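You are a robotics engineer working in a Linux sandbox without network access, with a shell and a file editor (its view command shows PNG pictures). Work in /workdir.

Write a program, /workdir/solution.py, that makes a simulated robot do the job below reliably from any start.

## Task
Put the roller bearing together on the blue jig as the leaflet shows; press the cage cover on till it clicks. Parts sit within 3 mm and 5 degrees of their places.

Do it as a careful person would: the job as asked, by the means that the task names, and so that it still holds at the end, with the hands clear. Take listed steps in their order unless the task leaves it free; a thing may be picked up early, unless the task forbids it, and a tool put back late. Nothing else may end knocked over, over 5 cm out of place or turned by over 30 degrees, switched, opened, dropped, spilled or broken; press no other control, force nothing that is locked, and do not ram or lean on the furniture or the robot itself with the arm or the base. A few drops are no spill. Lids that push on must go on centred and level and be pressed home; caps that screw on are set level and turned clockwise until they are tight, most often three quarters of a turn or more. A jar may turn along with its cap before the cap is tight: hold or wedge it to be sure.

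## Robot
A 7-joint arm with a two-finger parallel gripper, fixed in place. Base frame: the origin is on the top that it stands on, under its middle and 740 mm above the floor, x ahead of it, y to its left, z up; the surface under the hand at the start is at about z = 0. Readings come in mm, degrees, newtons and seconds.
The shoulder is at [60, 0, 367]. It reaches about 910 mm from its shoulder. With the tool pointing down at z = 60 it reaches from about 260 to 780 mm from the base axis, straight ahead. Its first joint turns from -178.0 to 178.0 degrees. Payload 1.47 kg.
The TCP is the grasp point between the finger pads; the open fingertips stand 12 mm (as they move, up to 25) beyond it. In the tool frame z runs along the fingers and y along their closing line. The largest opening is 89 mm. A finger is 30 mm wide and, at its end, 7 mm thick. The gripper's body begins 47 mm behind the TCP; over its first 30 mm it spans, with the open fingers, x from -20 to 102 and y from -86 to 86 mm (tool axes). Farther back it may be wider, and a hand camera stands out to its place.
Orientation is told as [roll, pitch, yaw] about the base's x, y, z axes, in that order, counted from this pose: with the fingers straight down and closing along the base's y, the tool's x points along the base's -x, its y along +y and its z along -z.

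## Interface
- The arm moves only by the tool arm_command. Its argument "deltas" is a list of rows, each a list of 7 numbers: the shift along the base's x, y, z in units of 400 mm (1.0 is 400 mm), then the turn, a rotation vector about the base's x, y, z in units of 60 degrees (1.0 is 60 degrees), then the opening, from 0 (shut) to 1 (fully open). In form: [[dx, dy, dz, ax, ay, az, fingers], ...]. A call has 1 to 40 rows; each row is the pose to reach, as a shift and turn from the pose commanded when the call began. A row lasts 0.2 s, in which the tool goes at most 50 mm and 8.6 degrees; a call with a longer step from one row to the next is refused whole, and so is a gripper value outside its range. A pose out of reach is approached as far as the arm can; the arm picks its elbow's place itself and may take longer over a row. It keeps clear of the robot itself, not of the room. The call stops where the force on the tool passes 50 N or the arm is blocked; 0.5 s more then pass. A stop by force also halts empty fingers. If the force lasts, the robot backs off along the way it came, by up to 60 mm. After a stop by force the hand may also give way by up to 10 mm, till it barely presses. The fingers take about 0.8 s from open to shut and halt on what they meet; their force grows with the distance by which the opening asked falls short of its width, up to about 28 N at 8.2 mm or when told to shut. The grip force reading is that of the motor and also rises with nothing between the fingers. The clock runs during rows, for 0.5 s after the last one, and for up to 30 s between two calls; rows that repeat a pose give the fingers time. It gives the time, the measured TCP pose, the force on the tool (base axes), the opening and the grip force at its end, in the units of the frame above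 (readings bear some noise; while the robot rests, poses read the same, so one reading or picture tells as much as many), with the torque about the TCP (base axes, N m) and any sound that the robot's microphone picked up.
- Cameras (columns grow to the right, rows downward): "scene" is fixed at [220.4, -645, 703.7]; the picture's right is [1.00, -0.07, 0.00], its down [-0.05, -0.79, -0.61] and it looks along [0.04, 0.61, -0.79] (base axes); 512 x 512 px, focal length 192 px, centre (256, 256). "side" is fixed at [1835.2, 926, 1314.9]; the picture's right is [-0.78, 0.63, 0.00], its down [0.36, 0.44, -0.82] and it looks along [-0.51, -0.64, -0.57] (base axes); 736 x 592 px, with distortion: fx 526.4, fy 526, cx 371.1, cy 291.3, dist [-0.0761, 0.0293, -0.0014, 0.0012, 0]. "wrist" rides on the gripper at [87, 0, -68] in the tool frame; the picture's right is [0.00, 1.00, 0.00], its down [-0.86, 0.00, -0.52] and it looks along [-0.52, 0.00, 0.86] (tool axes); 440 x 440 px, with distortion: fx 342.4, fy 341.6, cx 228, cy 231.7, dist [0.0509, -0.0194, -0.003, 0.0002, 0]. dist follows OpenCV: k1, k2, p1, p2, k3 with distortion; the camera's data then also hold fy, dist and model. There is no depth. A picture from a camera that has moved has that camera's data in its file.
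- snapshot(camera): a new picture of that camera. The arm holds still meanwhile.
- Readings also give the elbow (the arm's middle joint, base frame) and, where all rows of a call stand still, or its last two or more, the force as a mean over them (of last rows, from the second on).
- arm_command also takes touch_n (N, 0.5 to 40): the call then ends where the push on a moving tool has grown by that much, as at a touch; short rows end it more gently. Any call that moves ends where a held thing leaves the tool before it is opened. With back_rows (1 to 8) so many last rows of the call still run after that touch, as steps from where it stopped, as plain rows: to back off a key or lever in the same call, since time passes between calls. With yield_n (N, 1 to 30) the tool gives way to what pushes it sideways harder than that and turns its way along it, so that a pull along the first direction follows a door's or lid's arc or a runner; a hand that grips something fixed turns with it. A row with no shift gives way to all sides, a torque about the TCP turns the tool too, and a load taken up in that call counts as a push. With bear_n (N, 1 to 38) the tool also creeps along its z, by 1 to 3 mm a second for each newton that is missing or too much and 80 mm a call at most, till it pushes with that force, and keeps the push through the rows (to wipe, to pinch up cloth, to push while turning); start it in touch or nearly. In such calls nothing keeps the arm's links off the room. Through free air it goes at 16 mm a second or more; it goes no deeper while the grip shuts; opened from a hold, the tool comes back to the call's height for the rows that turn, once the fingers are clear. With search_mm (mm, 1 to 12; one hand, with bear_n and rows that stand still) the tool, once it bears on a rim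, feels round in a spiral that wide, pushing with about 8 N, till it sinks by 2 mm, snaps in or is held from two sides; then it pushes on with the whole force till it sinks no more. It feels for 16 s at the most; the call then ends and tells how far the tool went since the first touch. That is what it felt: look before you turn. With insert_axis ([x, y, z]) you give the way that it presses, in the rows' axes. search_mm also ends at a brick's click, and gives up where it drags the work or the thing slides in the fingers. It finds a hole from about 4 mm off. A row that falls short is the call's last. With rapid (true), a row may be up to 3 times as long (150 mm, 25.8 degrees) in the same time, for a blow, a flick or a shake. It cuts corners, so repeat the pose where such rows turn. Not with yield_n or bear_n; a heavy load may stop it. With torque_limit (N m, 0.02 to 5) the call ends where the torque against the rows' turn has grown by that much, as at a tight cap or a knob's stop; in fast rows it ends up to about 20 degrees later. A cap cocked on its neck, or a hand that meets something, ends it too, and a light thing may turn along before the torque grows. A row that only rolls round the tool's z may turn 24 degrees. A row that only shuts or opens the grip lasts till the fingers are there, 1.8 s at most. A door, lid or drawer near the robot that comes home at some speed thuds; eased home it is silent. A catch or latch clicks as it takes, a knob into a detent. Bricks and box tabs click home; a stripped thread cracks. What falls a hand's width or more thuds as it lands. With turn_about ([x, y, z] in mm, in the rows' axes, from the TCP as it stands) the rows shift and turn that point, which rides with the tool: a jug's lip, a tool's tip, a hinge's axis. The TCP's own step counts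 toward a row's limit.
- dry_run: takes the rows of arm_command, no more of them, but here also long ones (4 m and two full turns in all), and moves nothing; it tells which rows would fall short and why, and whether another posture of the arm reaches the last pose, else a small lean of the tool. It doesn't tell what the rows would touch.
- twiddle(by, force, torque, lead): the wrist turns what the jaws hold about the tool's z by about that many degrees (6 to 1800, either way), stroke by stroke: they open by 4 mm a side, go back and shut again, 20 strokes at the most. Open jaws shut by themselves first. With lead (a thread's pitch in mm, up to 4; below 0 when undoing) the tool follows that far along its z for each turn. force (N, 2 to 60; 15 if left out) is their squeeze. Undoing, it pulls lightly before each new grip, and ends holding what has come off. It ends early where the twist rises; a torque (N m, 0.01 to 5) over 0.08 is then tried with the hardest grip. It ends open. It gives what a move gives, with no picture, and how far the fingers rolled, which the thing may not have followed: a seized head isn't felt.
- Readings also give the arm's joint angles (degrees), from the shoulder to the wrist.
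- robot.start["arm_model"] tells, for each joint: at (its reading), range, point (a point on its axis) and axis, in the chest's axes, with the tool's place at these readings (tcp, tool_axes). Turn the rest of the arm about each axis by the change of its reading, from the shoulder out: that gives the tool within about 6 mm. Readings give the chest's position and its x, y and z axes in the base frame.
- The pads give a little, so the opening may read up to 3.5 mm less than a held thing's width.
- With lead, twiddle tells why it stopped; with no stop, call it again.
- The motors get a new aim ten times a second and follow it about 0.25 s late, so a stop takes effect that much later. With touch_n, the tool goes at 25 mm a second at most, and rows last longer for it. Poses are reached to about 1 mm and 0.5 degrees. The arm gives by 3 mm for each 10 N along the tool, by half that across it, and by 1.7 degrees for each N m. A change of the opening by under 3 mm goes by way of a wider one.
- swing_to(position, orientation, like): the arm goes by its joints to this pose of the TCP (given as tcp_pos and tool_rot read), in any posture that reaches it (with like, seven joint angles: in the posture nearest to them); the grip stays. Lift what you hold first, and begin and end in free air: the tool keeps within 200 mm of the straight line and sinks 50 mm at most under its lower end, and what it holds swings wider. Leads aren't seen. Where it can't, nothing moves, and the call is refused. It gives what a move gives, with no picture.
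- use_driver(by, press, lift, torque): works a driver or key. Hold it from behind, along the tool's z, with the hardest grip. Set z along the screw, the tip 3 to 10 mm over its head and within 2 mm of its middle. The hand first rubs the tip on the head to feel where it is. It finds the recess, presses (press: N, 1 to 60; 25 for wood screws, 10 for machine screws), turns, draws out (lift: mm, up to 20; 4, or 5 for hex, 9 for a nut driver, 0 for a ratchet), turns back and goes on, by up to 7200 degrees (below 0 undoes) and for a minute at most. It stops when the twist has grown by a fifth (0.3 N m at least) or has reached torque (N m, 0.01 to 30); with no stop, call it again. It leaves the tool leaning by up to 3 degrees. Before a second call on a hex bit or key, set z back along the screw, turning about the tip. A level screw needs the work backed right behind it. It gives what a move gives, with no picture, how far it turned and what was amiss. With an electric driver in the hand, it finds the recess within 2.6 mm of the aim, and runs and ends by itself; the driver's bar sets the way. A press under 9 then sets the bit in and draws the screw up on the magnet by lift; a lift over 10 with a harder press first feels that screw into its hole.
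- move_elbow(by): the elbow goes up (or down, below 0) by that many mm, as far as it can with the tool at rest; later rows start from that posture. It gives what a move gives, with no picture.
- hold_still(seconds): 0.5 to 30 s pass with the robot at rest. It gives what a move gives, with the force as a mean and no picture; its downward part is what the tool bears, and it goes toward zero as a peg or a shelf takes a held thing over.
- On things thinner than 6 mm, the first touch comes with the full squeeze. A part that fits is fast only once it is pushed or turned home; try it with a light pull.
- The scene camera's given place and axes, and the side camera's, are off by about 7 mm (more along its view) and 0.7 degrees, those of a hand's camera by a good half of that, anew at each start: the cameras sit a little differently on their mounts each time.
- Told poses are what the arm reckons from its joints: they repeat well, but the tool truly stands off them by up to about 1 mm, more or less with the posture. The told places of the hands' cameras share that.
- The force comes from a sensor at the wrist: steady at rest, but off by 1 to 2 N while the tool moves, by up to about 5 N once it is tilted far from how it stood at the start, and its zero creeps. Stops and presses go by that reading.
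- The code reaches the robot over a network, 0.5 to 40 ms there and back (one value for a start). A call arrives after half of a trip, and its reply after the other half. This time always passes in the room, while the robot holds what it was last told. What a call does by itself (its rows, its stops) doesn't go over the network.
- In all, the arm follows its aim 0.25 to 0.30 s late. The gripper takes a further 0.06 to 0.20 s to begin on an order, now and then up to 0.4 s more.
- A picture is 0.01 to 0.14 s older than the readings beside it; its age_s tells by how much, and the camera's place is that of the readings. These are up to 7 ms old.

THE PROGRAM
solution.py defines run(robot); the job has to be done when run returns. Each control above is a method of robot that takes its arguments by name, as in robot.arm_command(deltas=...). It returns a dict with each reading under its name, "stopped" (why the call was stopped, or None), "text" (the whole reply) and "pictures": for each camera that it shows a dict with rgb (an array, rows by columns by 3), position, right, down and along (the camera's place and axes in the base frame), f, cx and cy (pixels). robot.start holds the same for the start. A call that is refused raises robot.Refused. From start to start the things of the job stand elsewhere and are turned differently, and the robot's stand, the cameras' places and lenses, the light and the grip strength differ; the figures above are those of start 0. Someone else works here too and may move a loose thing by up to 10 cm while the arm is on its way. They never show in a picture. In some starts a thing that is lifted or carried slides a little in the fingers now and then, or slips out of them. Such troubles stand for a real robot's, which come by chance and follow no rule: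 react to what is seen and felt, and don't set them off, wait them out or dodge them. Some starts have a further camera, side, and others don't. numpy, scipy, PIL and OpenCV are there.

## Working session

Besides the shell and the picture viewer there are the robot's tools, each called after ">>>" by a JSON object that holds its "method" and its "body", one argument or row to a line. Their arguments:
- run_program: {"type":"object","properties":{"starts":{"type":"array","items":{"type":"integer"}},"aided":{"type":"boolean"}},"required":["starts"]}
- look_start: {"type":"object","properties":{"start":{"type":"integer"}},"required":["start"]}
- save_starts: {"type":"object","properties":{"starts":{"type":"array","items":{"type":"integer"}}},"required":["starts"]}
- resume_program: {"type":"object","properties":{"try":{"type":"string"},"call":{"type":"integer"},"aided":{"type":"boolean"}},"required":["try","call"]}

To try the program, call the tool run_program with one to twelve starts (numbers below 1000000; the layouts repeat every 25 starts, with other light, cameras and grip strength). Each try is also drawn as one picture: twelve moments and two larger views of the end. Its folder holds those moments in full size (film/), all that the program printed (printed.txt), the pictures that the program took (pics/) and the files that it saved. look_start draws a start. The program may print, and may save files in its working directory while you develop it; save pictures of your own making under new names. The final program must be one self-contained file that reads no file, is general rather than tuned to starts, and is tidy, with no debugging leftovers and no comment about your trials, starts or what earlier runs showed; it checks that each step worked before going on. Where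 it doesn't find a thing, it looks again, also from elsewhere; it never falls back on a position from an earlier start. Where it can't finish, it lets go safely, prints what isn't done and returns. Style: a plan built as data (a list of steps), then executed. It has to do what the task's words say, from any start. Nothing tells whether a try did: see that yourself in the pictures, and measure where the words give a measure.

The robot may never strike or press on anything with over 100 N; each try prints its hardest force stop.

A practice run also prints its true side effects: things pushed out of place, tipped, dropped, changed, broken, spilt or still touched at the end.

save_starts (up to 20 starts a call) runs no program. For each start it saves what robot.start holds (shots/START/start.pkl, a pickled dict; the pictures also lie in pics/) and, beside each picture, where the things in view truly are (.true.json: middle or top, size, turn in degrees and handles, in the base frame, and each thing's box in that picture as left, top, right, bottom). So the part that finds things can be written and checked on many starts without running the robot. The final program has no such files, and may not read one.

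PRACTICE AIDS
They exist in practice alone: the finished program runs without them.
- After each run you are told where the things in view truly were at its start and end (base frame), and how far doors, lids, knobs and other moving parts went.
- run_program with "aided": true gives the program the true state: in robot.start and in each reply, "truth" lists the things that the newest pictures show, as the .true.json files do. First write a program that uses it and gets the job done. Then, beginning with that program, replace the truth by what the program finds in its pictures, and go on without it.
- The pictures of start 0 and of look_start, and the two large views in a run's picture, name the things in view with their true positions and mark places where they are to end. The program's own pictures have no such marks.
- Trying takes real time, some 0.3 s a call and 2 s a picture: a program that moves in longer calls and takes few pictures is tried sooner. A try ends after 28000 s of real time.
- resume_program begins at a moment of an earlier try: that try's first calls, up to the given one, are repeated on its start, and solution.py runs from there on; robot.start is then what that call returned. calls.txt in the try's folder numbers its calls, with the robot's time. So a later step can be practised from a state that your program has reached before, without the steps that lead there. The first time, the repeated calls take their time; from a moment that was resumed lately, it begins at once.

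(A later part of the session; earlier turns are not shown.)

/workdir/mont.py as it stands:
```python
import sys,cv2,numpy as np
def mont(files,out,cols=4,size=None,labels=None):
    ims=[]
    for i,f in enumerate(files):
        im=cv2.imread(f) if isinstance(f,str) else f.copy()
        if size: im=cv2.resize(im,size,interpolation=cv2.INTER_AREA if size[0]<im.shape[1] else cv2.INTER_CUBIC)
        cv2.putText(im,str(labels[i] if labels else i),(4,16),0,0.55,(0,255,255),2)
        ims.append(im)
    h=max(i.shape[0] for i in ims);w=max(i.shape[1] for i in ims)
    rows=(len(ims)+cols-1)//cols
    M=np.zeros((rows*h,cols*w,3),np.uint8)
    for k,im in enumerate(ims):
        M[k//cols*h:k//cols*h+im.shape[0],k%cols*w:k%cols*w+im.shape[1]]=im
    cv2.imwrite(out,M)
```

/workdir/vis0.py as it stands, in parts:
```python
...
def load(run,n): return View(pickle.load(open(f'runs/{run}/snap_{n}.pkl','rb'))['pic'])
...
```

>>> {"method": "run_program", "body": {
  "starts": [234,235,227,229,246,241,247,226,237,238,233,231],
  "aided": true
}}

```text
start 234: the program ran to its end; ended at 606 s after 515 calls; force stops 0; side effects: none; picture: runs/022_start234/film.png
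truly, at the start (base frame, mm): flat steel ring middle [254.0, 251.0, 21.0], turned -90.0 degrees; pronged cage middle [407.0, 749.0, 11.0], turned -72.0 degrees; ribbed inner ring middle [136.0, 448.0, 11.0], turned -55.0 degrees; large outer ring middle [395.0, 154.0, 14.0], turned 22.0 degrees; bearing roller middle [365.0, 573.0, 9.0], turned 80.0 degrees; bearing roller middle [402.0, 626.0, 9.0], turned 68.0 degrees; bearing roller middle [88.0, 778.0, 9.0], turned -35.0 degrees; bearing roller middle [378.0, 523.0, 9.0], turned -166.0 degrees; bearing roller middle [132.0, 643.0, 9.0], turned 177.0 degrees; bearing roller middle [383.0, 405.0, 9.0], turned 177.0 degrees; bearing roller middle [141.0, 357.0, 9.0], turned -119.0 degrees; bearing roller middle [154.0, 567.0, 9.0], turned 109.0 degrees; cage cover middle [254.0, 136.0, 20.0], turned -90.0 degrees; shallow tray middle [243.0, 675.0, 6.0], turned -90.0 degrees; ring rest middle [254.0, 186.0, 9.0], turned -90.0 degrees
truly, at the end (base frame, mm): flat steel ring middle [260.0, 451.0, 25.0], turned -120.0 degrees; pronged cage middle [260.0, 451.0, 33.0], turned -46.0 degrees; ribbed inner ring middle [260.0, 450.0, 38.0], turned -40.0 degrees; large outer ring middle [261.0, 450.0, 36.0], turned 51.0 degrees; bearing roller middle [286.0, 425.0, 36.0], turned 63.0 degrees; bearing roller middle [260.0, 413.0, 36.0], turned -9.0 degrees; bearing roller middle [235.0, 477.0, 36.0], turned -79.0 degrees; bearing roller middle [261.0, 488.0, 36.0], turned 122.0 degrees; bearing roller middle [234.0, 425.0, 36.0], turned -138.0 degrees; bearing roller middle [297.0, 451.0, 36.0], turned -141.0 degrees; bearing roller middle [223.0, 451.0, 36.0], turned -119.0 degrees; bearing roller middle [287.0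, 477.0, 36.0], turned 168.0 degrees; cage cover middle [260.0, 451.0, 47.0], turned -68.0 degrees; ring rest middle [254.0, 186.0, 9.0], turned -90.0 degrees; shallow tray middle [243.0, 675.0, 6.0], turned -90.0 degrees; leaflet middle [595.0, 469.0, 133.0], turned -89.0 degrees

start 235: the program ran to its end; ended at 499 s after 428 calls; force stops 0; side effects: none; picture: runs/022_start235/film.png
truly, at the start (base frame, mm): flat steel ring middle [528.0, 332.0, 21.0], turned 65.0 degrees; pronged cage middle [272.0, 352.0, 11.0], turned -11.0 degrees; ribbed inner ring middle [358.0, 434.0, 11.0], turned -153.0 degrees; large outer ring middle [476.0, 572.0, 14.0], turned 153.0 degrees; bearing roller middle [448.0, 166.0, 9.0], turned -83.0 degrees; bearing roller middle [439.0, 117.0, 9.0], turned -107.0 degrees; bearing roller middle [453.0, 73.0, 9.0], turned -3.0 degrees; bearing roller middle [509.0, 185.0, 9.0], turned -144.0 degrees; cage cover middle [576.0, 436.0, 20.0], turned 65.0 degrees; shallow tray middle [276.0, -27.0, 6.0], turned 55.0 degrees; ring rest middle [555.0, 391.0, 9.0], turned 65.0 degrees
truly, at the end (base frame, mm): flat steel ring middle [347.0, 219.0, 25.0], turned 65.0 degrees; pronged cage middle [348.0, 219.0, 33.0], turned -1.0 degrees; ribbed inner ring middle [347.0, 219.0, 38.0], turned -153.0 degrees; large outer ring middle [347.0, 218.0, 36.0], turned 154.0 degrees; bearing roller middle [385.0, 218.0, 36.0], turned -126.0 degrees; bearing roller middle [373.0, 192.0, 36.0], turned -97.0 degrees; bearing roller middle [374.0, 244.0, 36.0], turned 117.0 degrees; bearing roller middle [348.0, 256.0, 36.0], turned -126.0 degrees; cage cover middle [348.0, 219.0, 47.0], turned 34.0 degrees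; ring rest middle [555.0, 391.0, 9.0], turned 65.0 degrees; shallow tray middle [276.0, -27.0, 6.0], turned 55.0 degrees; leaflet middle [109.0, 454.0, 133.0], turned 48.0 degrees

start 227: the program ran to its end; ended at 661 s after 567 calls; force stops 0; side effects: none; picture: runs/022_start227/film.png
truly, at the start (base frame, mm): flat steel ring middle [667.0, 232.0, 21.0], turned 37.0 degrees; pronged cage middle [416.0, 217.0, 11.0], turned 134.0 degrees; ribbed inner ring middle [535.0, 351.0, 11.0], turned -157.0 degrees; large outer ring middle [672.0, 459.0, 14.0], turned 49.0 degrees; bearing roller middle [234.0, 90.0, 9.0], turned 132.0 degrees; bearing roller middle [607.0, 43.0, 9.0], turned -122.0 degrees; bearing roller middle [294.0, 8.0, 9.0], turned 60.0 degrees; bearing roller middle [632.0, -41.0, 9.0], turned -154.0 degrees; bearing roller middle [452.0, -249.0, 9.0], turned 167.0 degrees; cage cover middle [759.0, 301.0, 20.0], turned 37.0 degrees; leaflet middle [288.0, 346.0, 133.0], turned 48.0 degrees; ring rest middle [719.0, 271.0, 9.0], turned 37.0 degrees; shallow tray middle [376.0, -58.0, 6.0], turned 45.0 degrees
truly, at the end (base frame, mm): flat steel ring middle [524.0, 113.0, 25.0], turned 28.0 degrees; pronged cage middle [524.0, 112.0, 33.0], turned 157.0 degrees; ribbed inner ring middle [524.0, 113.0, 38.0], turned -166.0 degrees; large outer ring middle [523.0, 112.0, 36.0], turned 27.0 degrees; bearing roller middle [558.0, 126.0, 36.0], turned -176.0 degrees; bearing roller middle [559.0, 98.0, 36.0], turned 144.0 degrees; bearing roller middle [510.0, 78.0, 36.0], turned -177.0 degrees; bearing roller middle [490.0, 98.0, 36.0], turned 128.0 degrees; bearing roller middle [510.0, 147.0, 36.0],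 turned -128.0 degrees; bearing roller middle [489.0, 127.0, 36.0], turned 117.0 degrees; cage cover middle [524.0, 112.0, 47.0], turned 11.0 degrees; shallow tray middle [377.0, -58.0, 6.0], turned 45.0 degrees; leaflet middle [288.0, 346.0, 133.0], turned 48.0 degrees; ring rest middle [719.0, 271.0, 9.0], turned 37.0 degrees

start 229: the program ran to its end; ended at 489 s after 429 calls; force stops 0; side effects: none; picture: runs/022_start229/film.png
truly, at the start (base frame, mm): flat steel ring middle [655.0, 271.0, 21.0], turned 49.0 degrees; pronged cage middle [251.0, 129.0, 11.0], turned 0.0 degrees; ribbed inner ring middle [522.0, 314.0, 11.0], turned -90.0 degrees; large outer ring middle [571.0, 443.0, 14.0], turned 137.0 degrees; bearing roller middle [581.0, 72.0, 9.0], turned -156.0 degrees; bearing roller middle [419.0, 234.0, 9.0], turned 82.0 degrees; bearing roller middle [554.0, 35.0, 9.0], turned -23.0 degrees; bearing roller middle [723.0, 157.0, 9.0], turned 145.0 degrees; bearing roller middle [366.0, 190.0, 9.0], turned 154.0 degrees; bearing roller middle [494.0, -134.0, 9.0], turned 48.0 degrees; bearing roller middle [308.0, 27.0, 13.0], turned 114.0 degrees; bearing roller middle [361.0, 254.0, 9.0], turned -24.0 degrees; cage cover middle [730.0, 359.0, 20.0], turned 49.0 degrees; leaflet middle [300.0, 436.0, 133.0], turned 43.0 degrees
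truly, at the end (base frame, mm): flat steel ring middle [524.0, 184.0, 25.0], turned 4.0 degrees; pronged cage middle [524.0, 184.0, 33.0], turned -45.0 degrees; ribbed inner ring middle [524.0, 184.0, 38.0], turned -150.0 degrees; large outer ring middle [524.0, 184.0, 36.0], turned 108.0 degrees; bearing roller middle [486.0, 184.0, 36.0], turned -96.0 degrees; bearing roller middle [497.0, 158.0, 36.0], turned -68.0 degrees; bearing roller middle [524.0, 221.0, 36.0], turned 63.0 degrees; bearing roller middle [550.0, 158.0, 36.0], turned 143.0 degrees; cage cover middle [524.0, 184.0, 47.0], turned 12.0 degrees; shallow tray middle [360.0, 20.0, 6.0], turned 48.0 degrees; leaflet middle [300.0, 436.0, 133.0], turned 43.0 degrees; ring rest middle [697.0, 321.0, 9.0], turned 49.0 degrees

start 246: the program ran to its end; ended at 545 s after 472 calls; force stops 0; side effects: none; picture: runs/022_start246/film.png
truly, at the start (base frame, mm): flat steel ring middle [588.0, -279.0, 21.0], turned -15.0 degrees; pronged cage middle [188.0, -23.0, 11.0], turned 59.0 degrees; ribbed inner ring middle [506.0, -100.0, 11.0], turned 7.0 degrees; large outer ring middle [774.0, -134.0, 14.0], turned 4.0 degrees; bearing roller middle [409.0, -116.0, 9.0], turned -23.0 degrees; bearing roller middle [462.0, -385.0, 9.0], turned 32.0 degrees; bearing roller middle [306.0, -400.0, 9.0], turned -71.0 degrees; bearing roller middle [208.0, -281.0, 13.0], turned -3.0 degrees; bearing roller middle [264.0, -456.0, 9.0], turned -170.0 degrees; bearing roller middle [394.0, -65.0, 9.0], turned -73.0 degrees; bearing roller middle [204.0, -455.0, 9.0], turned 85.0 degrees; bearing roller middle [314.0, -98.0, 9.0], turned -75.0 degrees; cage cover middle [699.0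, -309.0, 20.0], turned -15.0 degrees; leaflet middle [518.0, 89.0, 133.0], turned 2.0 degrees
truly, at the end (base frame, mm): flat steel ring middle [450.0, -240.0, 25.0], turned -31.0 degrees; pronged cage middle [450.0, -241.0, 33.0], turned 0.0 degrees; ribbed inner ring middle [450.0, -241.0, 38.0], turned -23.0 degrees; large outer ring middle [450.0, -242.0, 36.0], turned -55.0 degrees; bearing roller middle [424.0, -267.0, 36.0], turned -55.0 degrees; bearing roller middle [450.0, -278.0, 36.0], turned 77.0 degrees; bearing roller middle [413.0, -241.0, 36.0], turned -102.0 degrees; bearing roller middle [487.0, -241.0, 36.0], turned -33.0 degrees; bearing roller middle [423.0, -215.0, 36.0], turned -57.0 degrees; bearing roller middle [476.0, -214.0, 36.0], turned -58.0 degrees; bearing roller middle [477.0, -267.0, 36.0], turned -155.0 degrees; bearing roller middle [450.0, -204.0, 36.0], turned -59.0 degrees; cage cover middle [450.0, -241.0, 47.0], turned -147.0 degrees; shallow tray middle [225.0, -256.0, 6.0], turned 0.0 degrees; leaflet middle [518.0, 89.0, 133.0], turned 2.0 degrees; ring rest middle [651.0, -296.0, 9.0], turned -15.0 degrees

start 241: the program ran to its end; ended at 567 s after 477 calls; force stops 0; side effects: none; picture: runs/022_start241/film.png
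truly, at the start (base frame, mm): flat steel ring middle [173.0, 333.0, 21.0], turned -78.0 degrees; pronged cage middle [342.0, 698.0, 11.0], turned 152.0 degrees; ribbed inner ring middle [312.0, 313.0, 11.0], turned -94.0 degrees; large outer ring middle [428.0, 159.0, 14.0], turned 101.0 degrees; bearing roller middle [170.0, 653.0, 13.0], turned 100.0 degrees; bearing roller middle [107.0, 690.0, 9.0], turned -73.0 degrees; bearing roller middle [322.0, 511.0, 9.0], turned -69.0 degrees; bearing roller middle [89.0, 490.0, 9.0], turned -81.0 degrees; bearing roller middle [213.0, 740.0, 13.0], turned 94.0 degrees; bearing roller middle [31.0, 719.0, 9.0], turned 50.0 degrees; bearing roller middle [100.0, 450.0, 9.0], turned 170.0 degrees; bearing roller middle [360.0, 449.0, 9.0], turned 43.0 degrees; cage cover middle [196.0, 221.0, 20.0], turned -78.0 degrees; ring rest middle [186.0, 270.0, 9.0], turned -78.0 degrees; shallow tray middle [201.0, 722.0, 6.0], turned -89.0 degrees
truly, at the end (base frame, mm): flat steel ring middle [209.0, 500.0, 25.0], turned -79.0 degrees; pronged cage middle [209.0, 501.0, 33.0], turned 45.0 degrees; ribbed inner ring middle [209.0, 500.0, 38.0], turned -50.0 degrees; large outer ring middle [210.0, 501.0, 36.0], turned 160.0 degrees; bearing roller middle [235.0, 527.0, 36.0], turned 148.0 degrees; bearing roller middle [183.0, 475.0, 36.0], turned -28.0 degrees; bearing roller middle [183.0, 527.0, 36.0], turned -39.0 degrees; bearing roller middle [172.0, 501.0, 36.0], turned -96.0 degrees; bearing roller middle [246.0, 501.0, 36.0], turned 105.0 degrees; bearing roller middle [236.0, 474.0, 36.0], turned 12.0 degrees; bearing roller middle [209.0, 463.0, 36.0], turned 80.0 degrees; bearing roller middle [209.0, 538.0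, 36.0], turned -48.0 degrees; cage cover middle [209.0, 501.0, 47.0], turned -26.0 degrees; ring rest middle [186.0, 270.0, 9.0], turned -78.0 degrees; shallow tray middle [201.0, 722.0, 6.0], turned -89.0 degrees; leaflet middle [548.0, 561.0, 133.0], turned -88.0 degrees

start 247: the simulator could not run this start; take another

start 226: the program ran to its end; ended at 689 s after 577 calls; force stops 0; side effects: none; picture: runs/022_start226/film.png
truly, at the start (base frame, mm): flat steel ring middle [614.0, -258.0, 21.0], turned 1.0 degrees; pronged cage middle [325.0, -104.0, 11.0], turned -83.0 degrees; ribbed inner ring middle [458.0, -386.0, 11.0], turned 164.0 degrees; large outer ring middle [672.0, -107.0, 14.0], turned -66.0 degrees; bearing roller middle [337.0, -350.0, 9.0], turned -146.0 degrees; bearing roller middle [410.0, -123.0, 9.0], turned -40.0 degrees; bearing roller middle [228.0, -427.0, 9.0], turned -42.0 degrees; bearing roller middle [509.0, -126.0, 9.0], turned -179.0 degrees; bearing roller middle [232.0, -155.0, 9.0], turned -114.0 degrees; bearing roller middle [354.0, -408.0, 9.0], turned -173.0 degrees; bearing roller middle [285.0, -256.0, 13.0], turned 45.0 degrees; bearing roller middle [579.0, -388.0, 9.0], turned 137.0 degrees; cage cover middle [729.0, -256.0, 20.0], turned 1.0 degrees; leaflet middle [453.0, 92.0, 133.0], turned -2.0 degrees; shallow tray middle [201.0, -259.0, 6.0], turned -3.0 degrees; ring rest middle [679.0, -257.0, 9.0], turned 1.0 degrees
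truly, at the end (base frame, mm): flat steel ring middle [450.0, -241.0, 25.0], turned -30.0 degrees; pronged cage middle [450.0, -241.0, 33.0], turned -90.0 degrees; ribbed inner ring middle [458.0, -386.0, 11.0], turned 164.0 degrees; large outer ring middle [672.0, -107.0, 14.0], turned -66.0 degrees; bearing roller middle [476.0, -215.0, 36.0], turned -147.0 degrees; bearing roller middle [413.0, -241.0, 36.0], turned -130.0 degrees; bearing roller middle [424.0, -268.0, 36.0], turned -13.0 degrees; bearing roller middle [468.0, -153.0, 9.0], turned -67.0 degrees; bearing roller middle [450.0, -204.0, 36.0], turned -70.0 degrees; bearing roller middle [424.0, -215.0, 36.0], turned -68.0 degrees; bearing roller middle [487.0, -242.0, 36.0], turned 15.0 degrees; bearing roller middle [450.0, -279.0, 36.0], turned 167.0 degrees; cage cover middle [729.0, -256.0, 20.0], turned 1.0 degrees; shallow tray middle [201.0, -259.0, 6.0], turned -3.0 degrees; leaflet middle [453.0, 92.0, 133.0], turned -2.0 degrees; ring rest middle [679.0, -257.0, 9.0], turned 1.0 degrees

start 237: the program ran to its end; ended at 616 s after 529 calls; force stops 0; side effects: none; picture: runs/022_start237/film.png
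truly, at the start (base frame, mm): flat steel ring middle [258.0, -541.0, 21.0], turned -100.0 degrees; pronged cage middle [378.0, -231.0, 11.0], turned 99.0 degrees; ribbed inner ring middle [76.0, -318.0, 11.0], turned 176.0 degrees; large outer ring middle [414.0, -717.0, 14.0], turned -171.0 degrees; bearing roller middle [336.0, -136.0, 9.0], turned -40.0 degrees; bearing roller middle [414.0, -134.0, 9.0], turned 155.0 degrees; bearing roller middle [396.0, -376.0, 9.0], turned -70.0 degrees; cage cover middle [238.0, -654.0, 20.0], turned -100.0 degrees; leaflet middle [579.0, -290.0, 133.0], turned -97.0 degrees; ring rest middle [247.0, -605.0, 9.0], turned -100.0 degrees; shallow tray middle [234.0, -112.0, 6.0], turned -97.0 degrees
truly, at the end (base frame, mm): flat steel ring middle [260.0, -350.0, 25.0], turned -56.0 degrees; pronged cage middle [260.0, -350.0, 33.0], turned 134.0 degrees; ribbed inner ring middle [260.0, -350.0, 38.0], turned -139.0 degrees; large outer ring middle [260.0, -350.0, 36.0], turned -142.0 degrees; bearing roller middle [297.0, -350.0, 36.0], turned -101.0 degrees; bearing roller middle [233.0, -376.0, 36.0], turned -71.0 degrees; bearing roller middle [259.0, -387.0, 36.0], turned -59.0 degrees; bearing roller middle [286.0, -377.0, 36.0], turned -101.0 degrees; cage cover middle [260.0, -350.0, 47.0], turned -63.0 degrees; shallow tray middle [234.0, -112.0, 6.0], turned -97.0 degrees; ring rest middle [247.0, -605.0, 9.0], turned -100.0 degrees; leaflet middle [579.0, -290.0, 133.0], turned -97.0 degrees

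start 238: the program ran to its end; ended at 521 s after 366 calls; force stops 0; side effects: none; picture: runs/022_start238/film.png
truly, at the start (base frame, mm): flat steel ring middle [640.0, 110.0, 21.0], turned 61.0 degrees; pronged cage middle [243.0, 116.0, 11.0], turned 3.0 degrees; ribbed inner ring middle [434.0, 311.0, 11.0], turned -99.0 degrees; large outer ring middle [589.0, 445.0, 14.0], turned 171.0 degrees; bearing roller middle [526.0, -28.0, 9.0], turned 3.0 degrees; bearing roller middle [400.0, -9.0, 13.0], turned -128.0 degrees; bearing roller middle [180.0, -80.0, 9.0], turned 62.0 degrees; bearing roller middle [376.0, 200.0, 9.0], turned -129.0 degrees; bearing roller middle [324.0, -194.0, 9.0], turned -106.0 degrees; bearing roller middle [496.0, 261.0, 9.0], turned 144.0 degrees; bearing roller middle [553.0, 49.0, 9.0], turned -86.0 degrees; bearing roller middle [371.0, 129.0, 9.0], turned -129.0 degrees; cage cover middle [695.0, 211.0, 20.0], turned 61.0 degrees; leaflet middle [273.0, 401.0, 133.0], turned 46.0 degrees; shallow tray middle [341.0, -23.0, 6.0], turned 45.0 degrees; ring rest middle [671.0, 167.0, 9.0], turned 61.0 degrees
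truly, at the end (base frame, mm): flat steel ring middle [488.0, 148.0, 25.0], turned 81.0 degrees; pronged cage middle [488.0, 143.0, 37.0], turned -40.0 degrees; ribbed inner ring middle [434.0, 311.0, 11.0], turned -99.0 degrees; large outer ring middle [589.0, 445.0, 14.0], turned 171.0 degrees; bearing roller middle [526.0, -28.0, 9.0], turned 3.0 degrees; bearing roller middle [400.0, -9.0, 13.0], turned -128.0 degrees; bearing roller middle [180.0, -80.0, 9.0], turned 62.0 degrees; bearing roller middle [376.0, 200.0, 9.0], turned -129.0 degrees; bearing roller middle [324.0, -194.0, 9.0], turned -106.0 degrees; bearing roller middle [553.0, 49.0, 9.0], turned -86.0 degrees; bearing roller middle [371.0, 129.0, 9.0], turned -129.0 degrees; cage cover middle [695.0, 211.0, 20.0], turned 61.0 degrees; shallow tray middle [341.0, -23.0, 6.0], turned 45.0 degrees; ring rest middle [671.0, 167.0, 9.0], turned 61.0 degrees; leaflet middle [273.0, 401.0, 133.0], turned 46.0 degrees

start 233: the program ran to its end; ended at 511 s after 441 calls; force stops 0; side effects: none; picture: runs/022_start233/film.png
truly, at the start (base frame, mm): flat steel ring middle [645.0, 177.0, 21.0], turned 45.0 degrees; pronged cage middle [234.0, 2.0, 11.0], turned -143.0 degrees; ribbed inner ring middle [591.0, 4.0, 11.0], turned -85.0 degrees; large outer ring middle [598.0, 373.0, 14.0], turned -120.0 degrees; bearing roller middle [475.0, -218.0, 9.0], turned 141.0 degrees; bearing roller middle [381.0, 177.0, 9.0], turned -123.0 degrees; bearing roller middle [588.0, 107.0, 9.0], turned 176.0 degrees; bearing roller middle [331.0, 35.0, 9.0], turned -95.0 degrees; bearing roller middle [342.0, -46.0, 13.0], turned 86.0 degrees; bearing roller middle [392.0,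 -221.0, 9.0], turned -143.0 degrees; bearing roller middle [392.0, -57.0, 13.0], turned -63.0 degrees; bearing roller middle [510.0, -90.0, 9.0], turned -17.0 degrees; cage cover middle [726.0, 258.0, 20.0], turned 45.0 degrees; shallow tray middle [328.0, -96.0, 6.0], turned 46.0 degrees
truly, at the end (base frame, mm): flat steel ring middle [488.0, 78.0, 25.0], turned 14.0 degrees; pronged cage middle [488.0, 78.0, 33.0], turned -136.0 degrees; ribbed inner ring middle [488.0, 78.0, 38.0], turned -70.0 degrees; large outer ring middle [487.0, 77.0, 36.0], turned -151.0 degrees; bearing roller middle [515.0, 104.0, 36.0], turned 161.0 degrees; bearing roller middle [487.0, 41.0, 36.0], turned 131.0 degrees; bearing roller middle [525.0, 77.0, 36.0], turned -170.0 degrees; bearing roller middle [488.0, 115.0, 36.0], turned -115.0 degrees; bearing roller middle [513.0, 51.0, 36.0], turned -5.0 degrees; cage cover middle [488.0, 78.0, 47.0], turned 23.0 degrees; shallow tray middle [328.0, -96.0, 6.0], turned 46.0 degrees; leaflet middle [288.0, 345.0, 133.0], turned 46.0 degrees; ring rest middle [691.0, 223.0, 9.0], turned 45.0 degrees

start 231: the program ran to its end; ended at 494 s after 426 calls; force stops 0; side effects: none; picture: runs/022_start231/film.png
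truly, at the start (base frame, mm): flat steel ring middle [628.0, 228.0, 21.0], turned -4.0 degrees; pronged cage middle [252.0, 364.0, 11.0], turned 0.0 degrees; ribbed inner ring middle [448.0, 437.0, 11.0], turned 91.0 degrees; large outer ring middle [676.0, 377.0, 14.0], turned 20.0 degrees; bearing roller middle [173.0, 395.0, 9.0], turned 94.0 degrees; bearing roller middle [131.0, 389.0, 9.0], turned 135.0 degrees; bearing roller middle [544.0, 150.0, 9.0], turned 156.0 degrees; bearing roller middle [521.0, 375.0, 9.0], turned -84.0 degrees; bearing roller middle [332.0, 364.0, 9.0], turned -27.0 degrees; cage cover middle [742.0, 221.0, 20.0], turned -4.0 degrees; ring rest middle [692.0, 224.0, 9.0], turned -4.0 degrees
truly, at the end (base frame, mm): flat steel ring middle [450.0, 261.0, 25.0], turned 41.0 degrees; pronged cage middle [450.0, 260.0, 33.0], turned 0.0 degrees; ribbed inner ring middle [450.0, 260.0, 38.0], turned 136.0 degrees; large outer ring middle [450.0, 261.0, 36.0], turned 66.0 degrees; bearing roller middle [413.0, 261.0, 36.0], turned 168.0 degrees; bearing roller middle [476.0, 234.0, 36.0], turned 104.0 degrees; bearing roller middle [449.0, 223.0, 36.0], turned 141.0 degrees; bearing roller middle [476.0, 287.0, 36.0], turned 171.0 degrees; bearing roller middle [424.0, 287.0, 36.0], turned -39.0 degrees; bearing roller middle [423.0, 235.0, 36.0], turned -96.0 degrees; cage cover middle [450.0, 260.0, 47.0], turned 34.0 degrees; shallow tray middle [225.0, 243.0, 6.0], turned 0.0 degrees; ring rest middle [692.0, 224.0, 9.0], turned -4.0 degrees; leaflet middle [466.0, 599.0, 133.0], turned -2.0 degrees
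```

```bash
cd /workdir; cat > tb.sh <<'E'
#!/bin/bash
# tb.sh prefix : troubles only
for d in runs/$1_*; do echo "-- $(basename $d)"; grep -v '^$' $d/printed.txt | awk '/^  #[0-9]+ snap/{s=$3} /^  #/{c=$1;next} /^==/{next} /^   slid|^   short [2-9]|^   short [0-9][0-9]|^   inject|^   askew/{print "   [" c " s" s "]" $0;next} /^   /{next} /^cpu|^The bearing/{next} {print "   [" c " s" s "] " $0}' | cut -c1-${2:-150}; done
E
chmod +x tb.sh; ./tb.sh 022; cat runs/022*/printed.txt | grep "^   round"
```

```text
-- 022_start226
   [#119 s37] set the cage round it: the part slipped out of the fingers
   [#235 s57] stand roller 4 in a pocket: the part slipped out of the fingers
   [#355 s76] stand roller 8 in a pocket: the part slipped out of the fingers
   [#372 s79] stand roller 8 in a pocket: a finger met something on its way round the roller
   [#385 s81] stand roller 8 in a pocket: a finger met something on its way round the roller
   [#448 s105] stand roller 8 in a pocket: a finger met something on its way round the roller
   [#510 s129] stand roller 8 in a pocket: a finger met something on its way round the roller
   [#574 s153] stand roller 8 in a pocket: a finger met something on its way round the roller
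   [#574 s153] Not done: stand roller 8 in a pocket; lower the inner ring between the rollers; press the cage cover on; make sure that the cover has c
-- 022_start227
   [#147 s42]   short 6.6
   [#155 s43]   short 15.2
   [#161 s44]   short 15.8
   [#215 s51]   short 6.1
   [#222 s52]   short 6.0
   [#230 s53]   short 6.7
   [#326 s69] stand roller 6 in a pocket: the fingers didn't close on the roller
-- 022_start229
   [#355 s77] press the cage cover on: the part slipped out of the fingers
-- 022_start231
-- 022_start233
   [#326 s72]   slid [ 0.01 -0.11  2.3 ] 1.0
-- 022_start234
   [#193 s48]   short 6.7
   [#202 s49]   short 7.4
   [#210 s50]   short 7.5
   [#242 s55]   short 6.5
   [#296 s62]   short 6.2
-- 022_start235
-- 022_start237
   [#135 s41] stand roller 1 in a pocket: the part slipped out of the fingers
   [#232 s56]   slid [0.01 0.05 2.39] 0.9
   [#302 s67] stand roller 6 in a pocket: the part slipped out of the fingers
   [#361 s75] stand roller 7 in a pocket: the arm stopped on its way: out of reach
   [#362 s75] stand roller 7 in a pocket: the arm stopped on its way: out of reach
   [#363 s75] stand roller 7 in a pocket: the arm stopped on its way: out of reach
-- 022_start238
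   [#119 s37] set the cage round it: the part slipped out of the fingers
   [#172 s60] set the cage round it: no pronged cage is to be found
   [#220 s82] set the cage round it: no pronged cage is to be found
   [#268 s104] set the cage round it: no pronged cage is to be found
   [#316 s126] set the cage round it: no pronged cage is to be found
   [#364 s148] set the cage round it: no pronged cage is to be found
   [#364 s148] Not done: set the cage round it; stand roller 1 in a pocket; stand roller 2 in a pocket; stand roller 3 in a pocket; stand roller 4 in 
-- 022_start241
-- 022_start246
   [#164 s44]   slid [-0.01  0.06  1.27] 1.0
   [#285 s64]   short 6.4
   [#396 s82] press the cage cover on: the part slipped out of the fingers
   round [-0.2  0.1  0.1  0.3]
   round [0.2 0.  0.2 0.3]
   round [0.1 0.2 0.1 0.3]
   round [0.4 0.  0.3 0.3]
   round [0.2 0.4 0.3 0.3]
   round [0.3 0.5 0.3 0.6]
   round [0.2 0.4 0.3 0.2]
   round [0.3 0.4 0.3 0.5]
   round [0.4 0.3 0.4 0.3]
   round [0.2 0.  0.2 0.2]
```

```bash
cd /workdir; cat > sh.sh <<'E'
#!/bin/bash
# sh.sh run from to : log between call numbers
grep -v '^$' runs/$1/printed.txt | awk -v a=$2 -v b=$3 '/^  #/{n=substr($1,2)+0} n>=a && n<=b' | grep -v 'dry every' | sed -e "s/{'mean force.*//" -e 's/stopped in row/STOP/' -e 's/: the force on the tool changed.*/ touch/' -e 's/arm_c //' | cut -c1-${4:-170}
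E
chmod +x sh.sh; ./sh.sh 022_start226 350 386; ./sh.sh 022_start237 356 366; ./sh.sh 022_start238 112 124
```

```text
  #350 4  t405.1 [476.7 -150.0 45.5] [-0.2 -18.0 -123.8] F[1.3 0.0 -0.6] w30.4 g0.1 J[-21 33 6 125 -38 34 -39]  
  #351 4  t406.5 [477.7 -150.8 46.0] [-0.2 -17.9 -123.8] F[1.7 -0.2 -0.4] w30.4 g0.1 J[-21 33 6 125 -37 34 -39]  
  #352 4  t407.8 [477.3 -150.2 45.7] [-0.1 -17.9 -123.8] F[1.3 -0.3 -0.6] w30.4 g0.0 J[-21 33 6 125 -38 34 -38]  
  #353 7 {'touch_n': 4.0} t409.7 [475.8 -152.7 35.4] [0.0 -18.0 -123.9] F[0.7 0.4 0.8] w30.1 g0.1 J[-20 34 5 125 -38 33 -38] STOP 7 touch
  #354 1  t410.9 [476.8 -153.3 36.7] [0.0 -17.9 -123.8] F[1.5 0.4 2.6] w15.1 g20.0 J[-20 34 5 125 -38 33 -38]  
  #355 7  t412.0 [474.7 -153.1 43.0] [-0.1 -17.9 -123.8] F[0.9 -0.3 -0.2] w0.0 g15.4 J[-21 33 5 125 -38 34 -38] STOP 3: the held thing left the tool; the commanded pose i
stand roller 8 in a pocket: the part slipped out of the fingers
  #356 1  t412.9 [474.5 -153.1 43.3] [-0.1 -18.0 -123.8] F[1.5 -0.3 1.1] w7.9 g0.2 J[-21 33 5 126 -38 34 -38]  
  #357 6  t414.7 [479.2 -145.0 84.7] [-0.1 -18.0 -123.8] F[1.3 -0.1 -0.5] w7.9 g0.1 J[-21 26 8 126 -34 39 -42]  
  #358 1  t416.2 [479.3 -145.0 84.5] [-0.1 -18.0 -123.8] F[1.5 -0.2 -0.4] w88.7 g0.1 J[-21 27 8 126 -34 39 -42]  
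  #360 14  t419.6 [436.8 -139.8 300.0] [0.1 31.0 159.8] F[1.7 -0.4 -0.1] w88.7 g0.1 J[-36 -30 20 161 25 18 -18]  
  #361 snap 77
  #363 6  t422.9 [411.6 -227.0 157.3] [-0.3 -0.1 159.6] F[1.2 -0.4 -0.4] w88.7 g0.1 J[-51 8 17 139 -4 33 -10]  
  #364 snap 78
   cage [-0.21 -1.31 -0.27] 0.79
  #365 1  t424.4 [411.6 -226.6 157.3] [-0.3 -0.1 159.6] F[1.2 -0.3 -0.1] w30.1 g0.1 J[-51 8 17 139 -4 33 -10]  
  #368 7  t426.5 [503.4 -140.0 130.9] [-0.2 -18.1 -160.1] F[1.6 0.1 -0.3] w30.1 g0.1 J[-36 30 24 113 -25 58 -16]  
  #369 snap 79
  #370 4  t428.0 [481.4 -148.4 59.4] [-0.2 -17.9 -159.6] F[1.4 -0.4 -0.8] w30.1 g0.1 J[-35 36 20 117 -30 48 -13]  
  #371 4  t429.3 [477.6 -149.6 46.1] [-0.1 -17.9 -159.7] F[1.2 -0.3 -0.5] w30.1 g0.1 J[-36 38 20 117 -33 47 -12]  
  #372 7 {'touch_n': 4.0} t431.1 [474.8 -150.4 37.1] [-0.2 -17.9 -159.6] F[0.9 1.1 0.2] w29.5 g0.1 J[-36 39 19 117 -33 45 -11] STOP 6 touch
stand roller 8 in a pocket: a finger met something on its way round the roller
  #373 6  t432.8 [485.5 -147.1 85.7] [-0.1 -17.9 -159.7] F[1.4 0.1 -0.5] w30.1 g0.0 J[-36 33 22 117 -29 51 -14]  
  #375 6  t434.6 [411.5 -254.9 158.0] [0.2 -0.1 -159.7] F[1.4 -0.5 -0.6] w30.1 g0.1 J[-62 11 26 136 -9 34 -50]  
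  #376 snap 80
   cage [-0.55 -1.1  -0.1 ] 0.84
  #377 1  t435.4 [411.7 -254.8 157.9] [0.2 -0.1 -159.7] F[1.4 -0.5 -0.5] w30.1 g0.0 J[-62 11 26 136 -9 34 -49]  
  #380 5  t437.1 [487.5 -145.9 135.1] [0.2 -9.9 -159.9] F[1.4 -0.5 -0.5] w30.1 g0.2 J[-44 23 28 124 -23 46 -20]  
  #381 snap 81
  #382 4  t438.6 [474.7 -150.3 61.4] [0.1 -10.1 -157.6] F[1.4 -0.5 0.0] w30.1 g0.1 J[-40 32 22 125 -32 36 -16]  
  #383 4  t439.9 [473.1 -151.3 47.8] [0.2 -10.0 -157.6] F[1.2 -0.2 -0.8] w30.1 g0.0 J[-40 34 20 125 -33 35 -15]  
  #384 4  t441.3 [472.9 -151.7 47.2] [0.2 -10.0 -157.6] F[1.1 -0.2 -0.3] w30.1 g0.0 J[-40 34 20 125 -33 35 -15]  
  #385 7 {'touch_n': 4.0} t443.0 [471.7 -152.4 37.5] [-0.3 -10.0 -157.4] F[1.3 0.4 -0.3] w30.1 g0.1 J[-40 35 20 125 -34 34 -15] STOP 6 touch
stand roller 8 in a pocket: a finger met something on its way round the roller
  #386 6  t444.8 [477.1 -149.7 83.8] [-0.3 -10.1 -157.0] F[1.3 0.0 -0.7] w30.1 g0.0 J[-42 29 23 126 -28 39 -19]  
  #356 20  t415.2 [335.1 -86.5 149.8] [-0.1 41.0 166.3] F[0.1 -0.1 0.4] w17.5 g24.0 J[25 -60 -102 178 -146 33 70]  
  #357 7  t417.2 [337.4 -129.0 83.6] [-0.5 53.9 139.1] F[0.0 -0.2 0.2] w17.5 g24.0 J[88 -35 -124 175 -163 74 152]  
  #358 5  t418.8 [337.2 -128.9 42.5] [-0.5 53.9 139.1] F[-0.1 -0.5 0.3] w17.5 g23.6 J[100 -46 -140 170 -171 83 152]  
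  #359 13 {'touch_n': 4.0} t421.0 [337.6 -129.2 27.0] [-0.4 53.9 139.1] F[-0.6 -0.6 1.0] w17.5 g24.1 J[103 -50 -144 168 -173 86 151] STOP 9 touch
  #360 1  t422.2 [336.9 -128.4 26.8] [-0.4 53.9 139.1] F[-0.2 -0.4 0.7] w24.5 g0.1 J[103 -51 -144 168 -173 86 151]  
  #361 9  t423.6 [329.0 -122.7 46.0] [-0.4 53.9 139.1] F[-0.1 -0.4 0.4] w24.5 g0.0 J[100 -46 -140 172 -171 85 151]  {'out of reach approached as far as the arm can': "row
stand roller 7 in a pocket: the arm stopped on its way: out of reach
  #362 6  t424.7 [328.7 -122.1 58.6] [0.5 53.8 139.9] F[-0.3 -0.4 0.5] w24.5 g0.1 J[101 -40 -136 174 -166 82 154]  {'out of reach approached as far as the arm can': "row 
stand roller 7 in a pocket: the arm stopped on its way: out of reach
  #363 5  t425.9 [327.5 -120.8 71.3] [-0.4 53.9 139.1] F[0.0 -0.5 0.5] w24.5 g0.1 J[99 -35 -131 175 -163 78 157]  {'out of reach approached as far as the arm can': "row 3
stand roller 7 in a pocket: the arm stopped on its way: out of reach
  #364 4  t427.2 [327.3 -121.2 82.3] [0.5 53.8 139.8] F[-0.2 -0.4 0.4] w24.5 g0.0 J[95 -31 -125 176 -160 75 157]  
  #365 dry would fall short: row 8 (row 8: joint 3, 5 at its end (1 is at the shoulder); short by 20.0 mm and 6.0 degrees; another posture of the arm reaches the last pos
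  #112 4  t145.1 [243.7 117.5 38.8] [-0.1 -0.4 -132.4] F[0.2 0.3 -0.2] w88.4 g0.0 J[31 15 3 175 5 -9 -19]  
  #113 4  t146.4 [243.5 117.3 39.3] [-0.1 -0.5 -132.4] F[0.0 0.2 -0.2] w88.4 g0.0 J[31 15 3 175 5 -9 -19]  
  #114 4  t147.8 [242.9 117.0 39.1] [0.2 -0.1 -132.4] F[0.3 0.1 -0.3] w88.4 g0.1 J[32 15 3 175 6 -10 -19]  
  #115 8 {'touch_n': 4.0} t149.9 [243.0 117.0 22.3] [-0.1 0.2 -132.4] F[0.1 0.2 -0.2] w88.4 g0.0 J[30 22 4 174 4 -16 -18]  
  #116 1  t151.6 [242.9 116.8 22.3] [-0.2 0.3 -132.5] F[-1.1 -0.4 1.7] w85.6 g27.7 J[30 22 4 174 4 -16 -18]  
  #117 7  t153.5 [242.9 116.8 80.1] [-0.1 0.2 -132.4] F[0.0 0.2 -2.8] w85.6 g27.0 J[30 -3 4 179 6 4 -19]  
  #119 8  t156.2 [488.8 149.1 82.2] [-0.2 0.6 -175.5] F[-0.1 0.5 -0.6] w8.8 g2.1 J[28 25 -8 132 8 23 9] STOP 8: the held thing left the tool; the commanded pose is  
set the cage round it: the part slipped out of the fingers
  #120 1  t157.4 [488.4 149.1 82.2] [-0.2 0.6 -175.5] F[0.2 0.1 -0.2] w16.7 g0.0 J[28 25 -8 132 8 23 9]  
  #121 1  t158.7 [488.3 149.1 82.1] [-0.2 0.6 -175.5] F[0.3 0.3 -0.1] w88.9 g0.1 J[28 25 -8 132 8 23 9]  
  #123 8  t160.8 [451.2 136.0 299.9] [0.2 30.9 -160.7] F[0.4 0.4 -0.2] w88.9 g0.2 J[30 -26 -14 159 -17 16 12]  
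  #124 snap 38
```

```bash
cd /workdir; cat > pv.py <<'E'
import sys,pickle,cv2
from mont import mont
ims=[];L=[]
for a in sys.argv[1:]:
    run,ns=a.split(':')
    for n in ns.split(','):
        s=pickle.load(open(f'/workdir/runs/{run}/snap_{n}.pkl','rb')); ims.append(s['pic']['rgb'][:,:,::-1].copy()); L.append(f'{run[-8:]} {n}')
mont(ims,'v/a.png',min(4,len(ims)),labels=L)
E
python pv.py 022_start226:77,78,79,80,81 022_start238:38,39 022_start227:42
```

```text
(no output)
```

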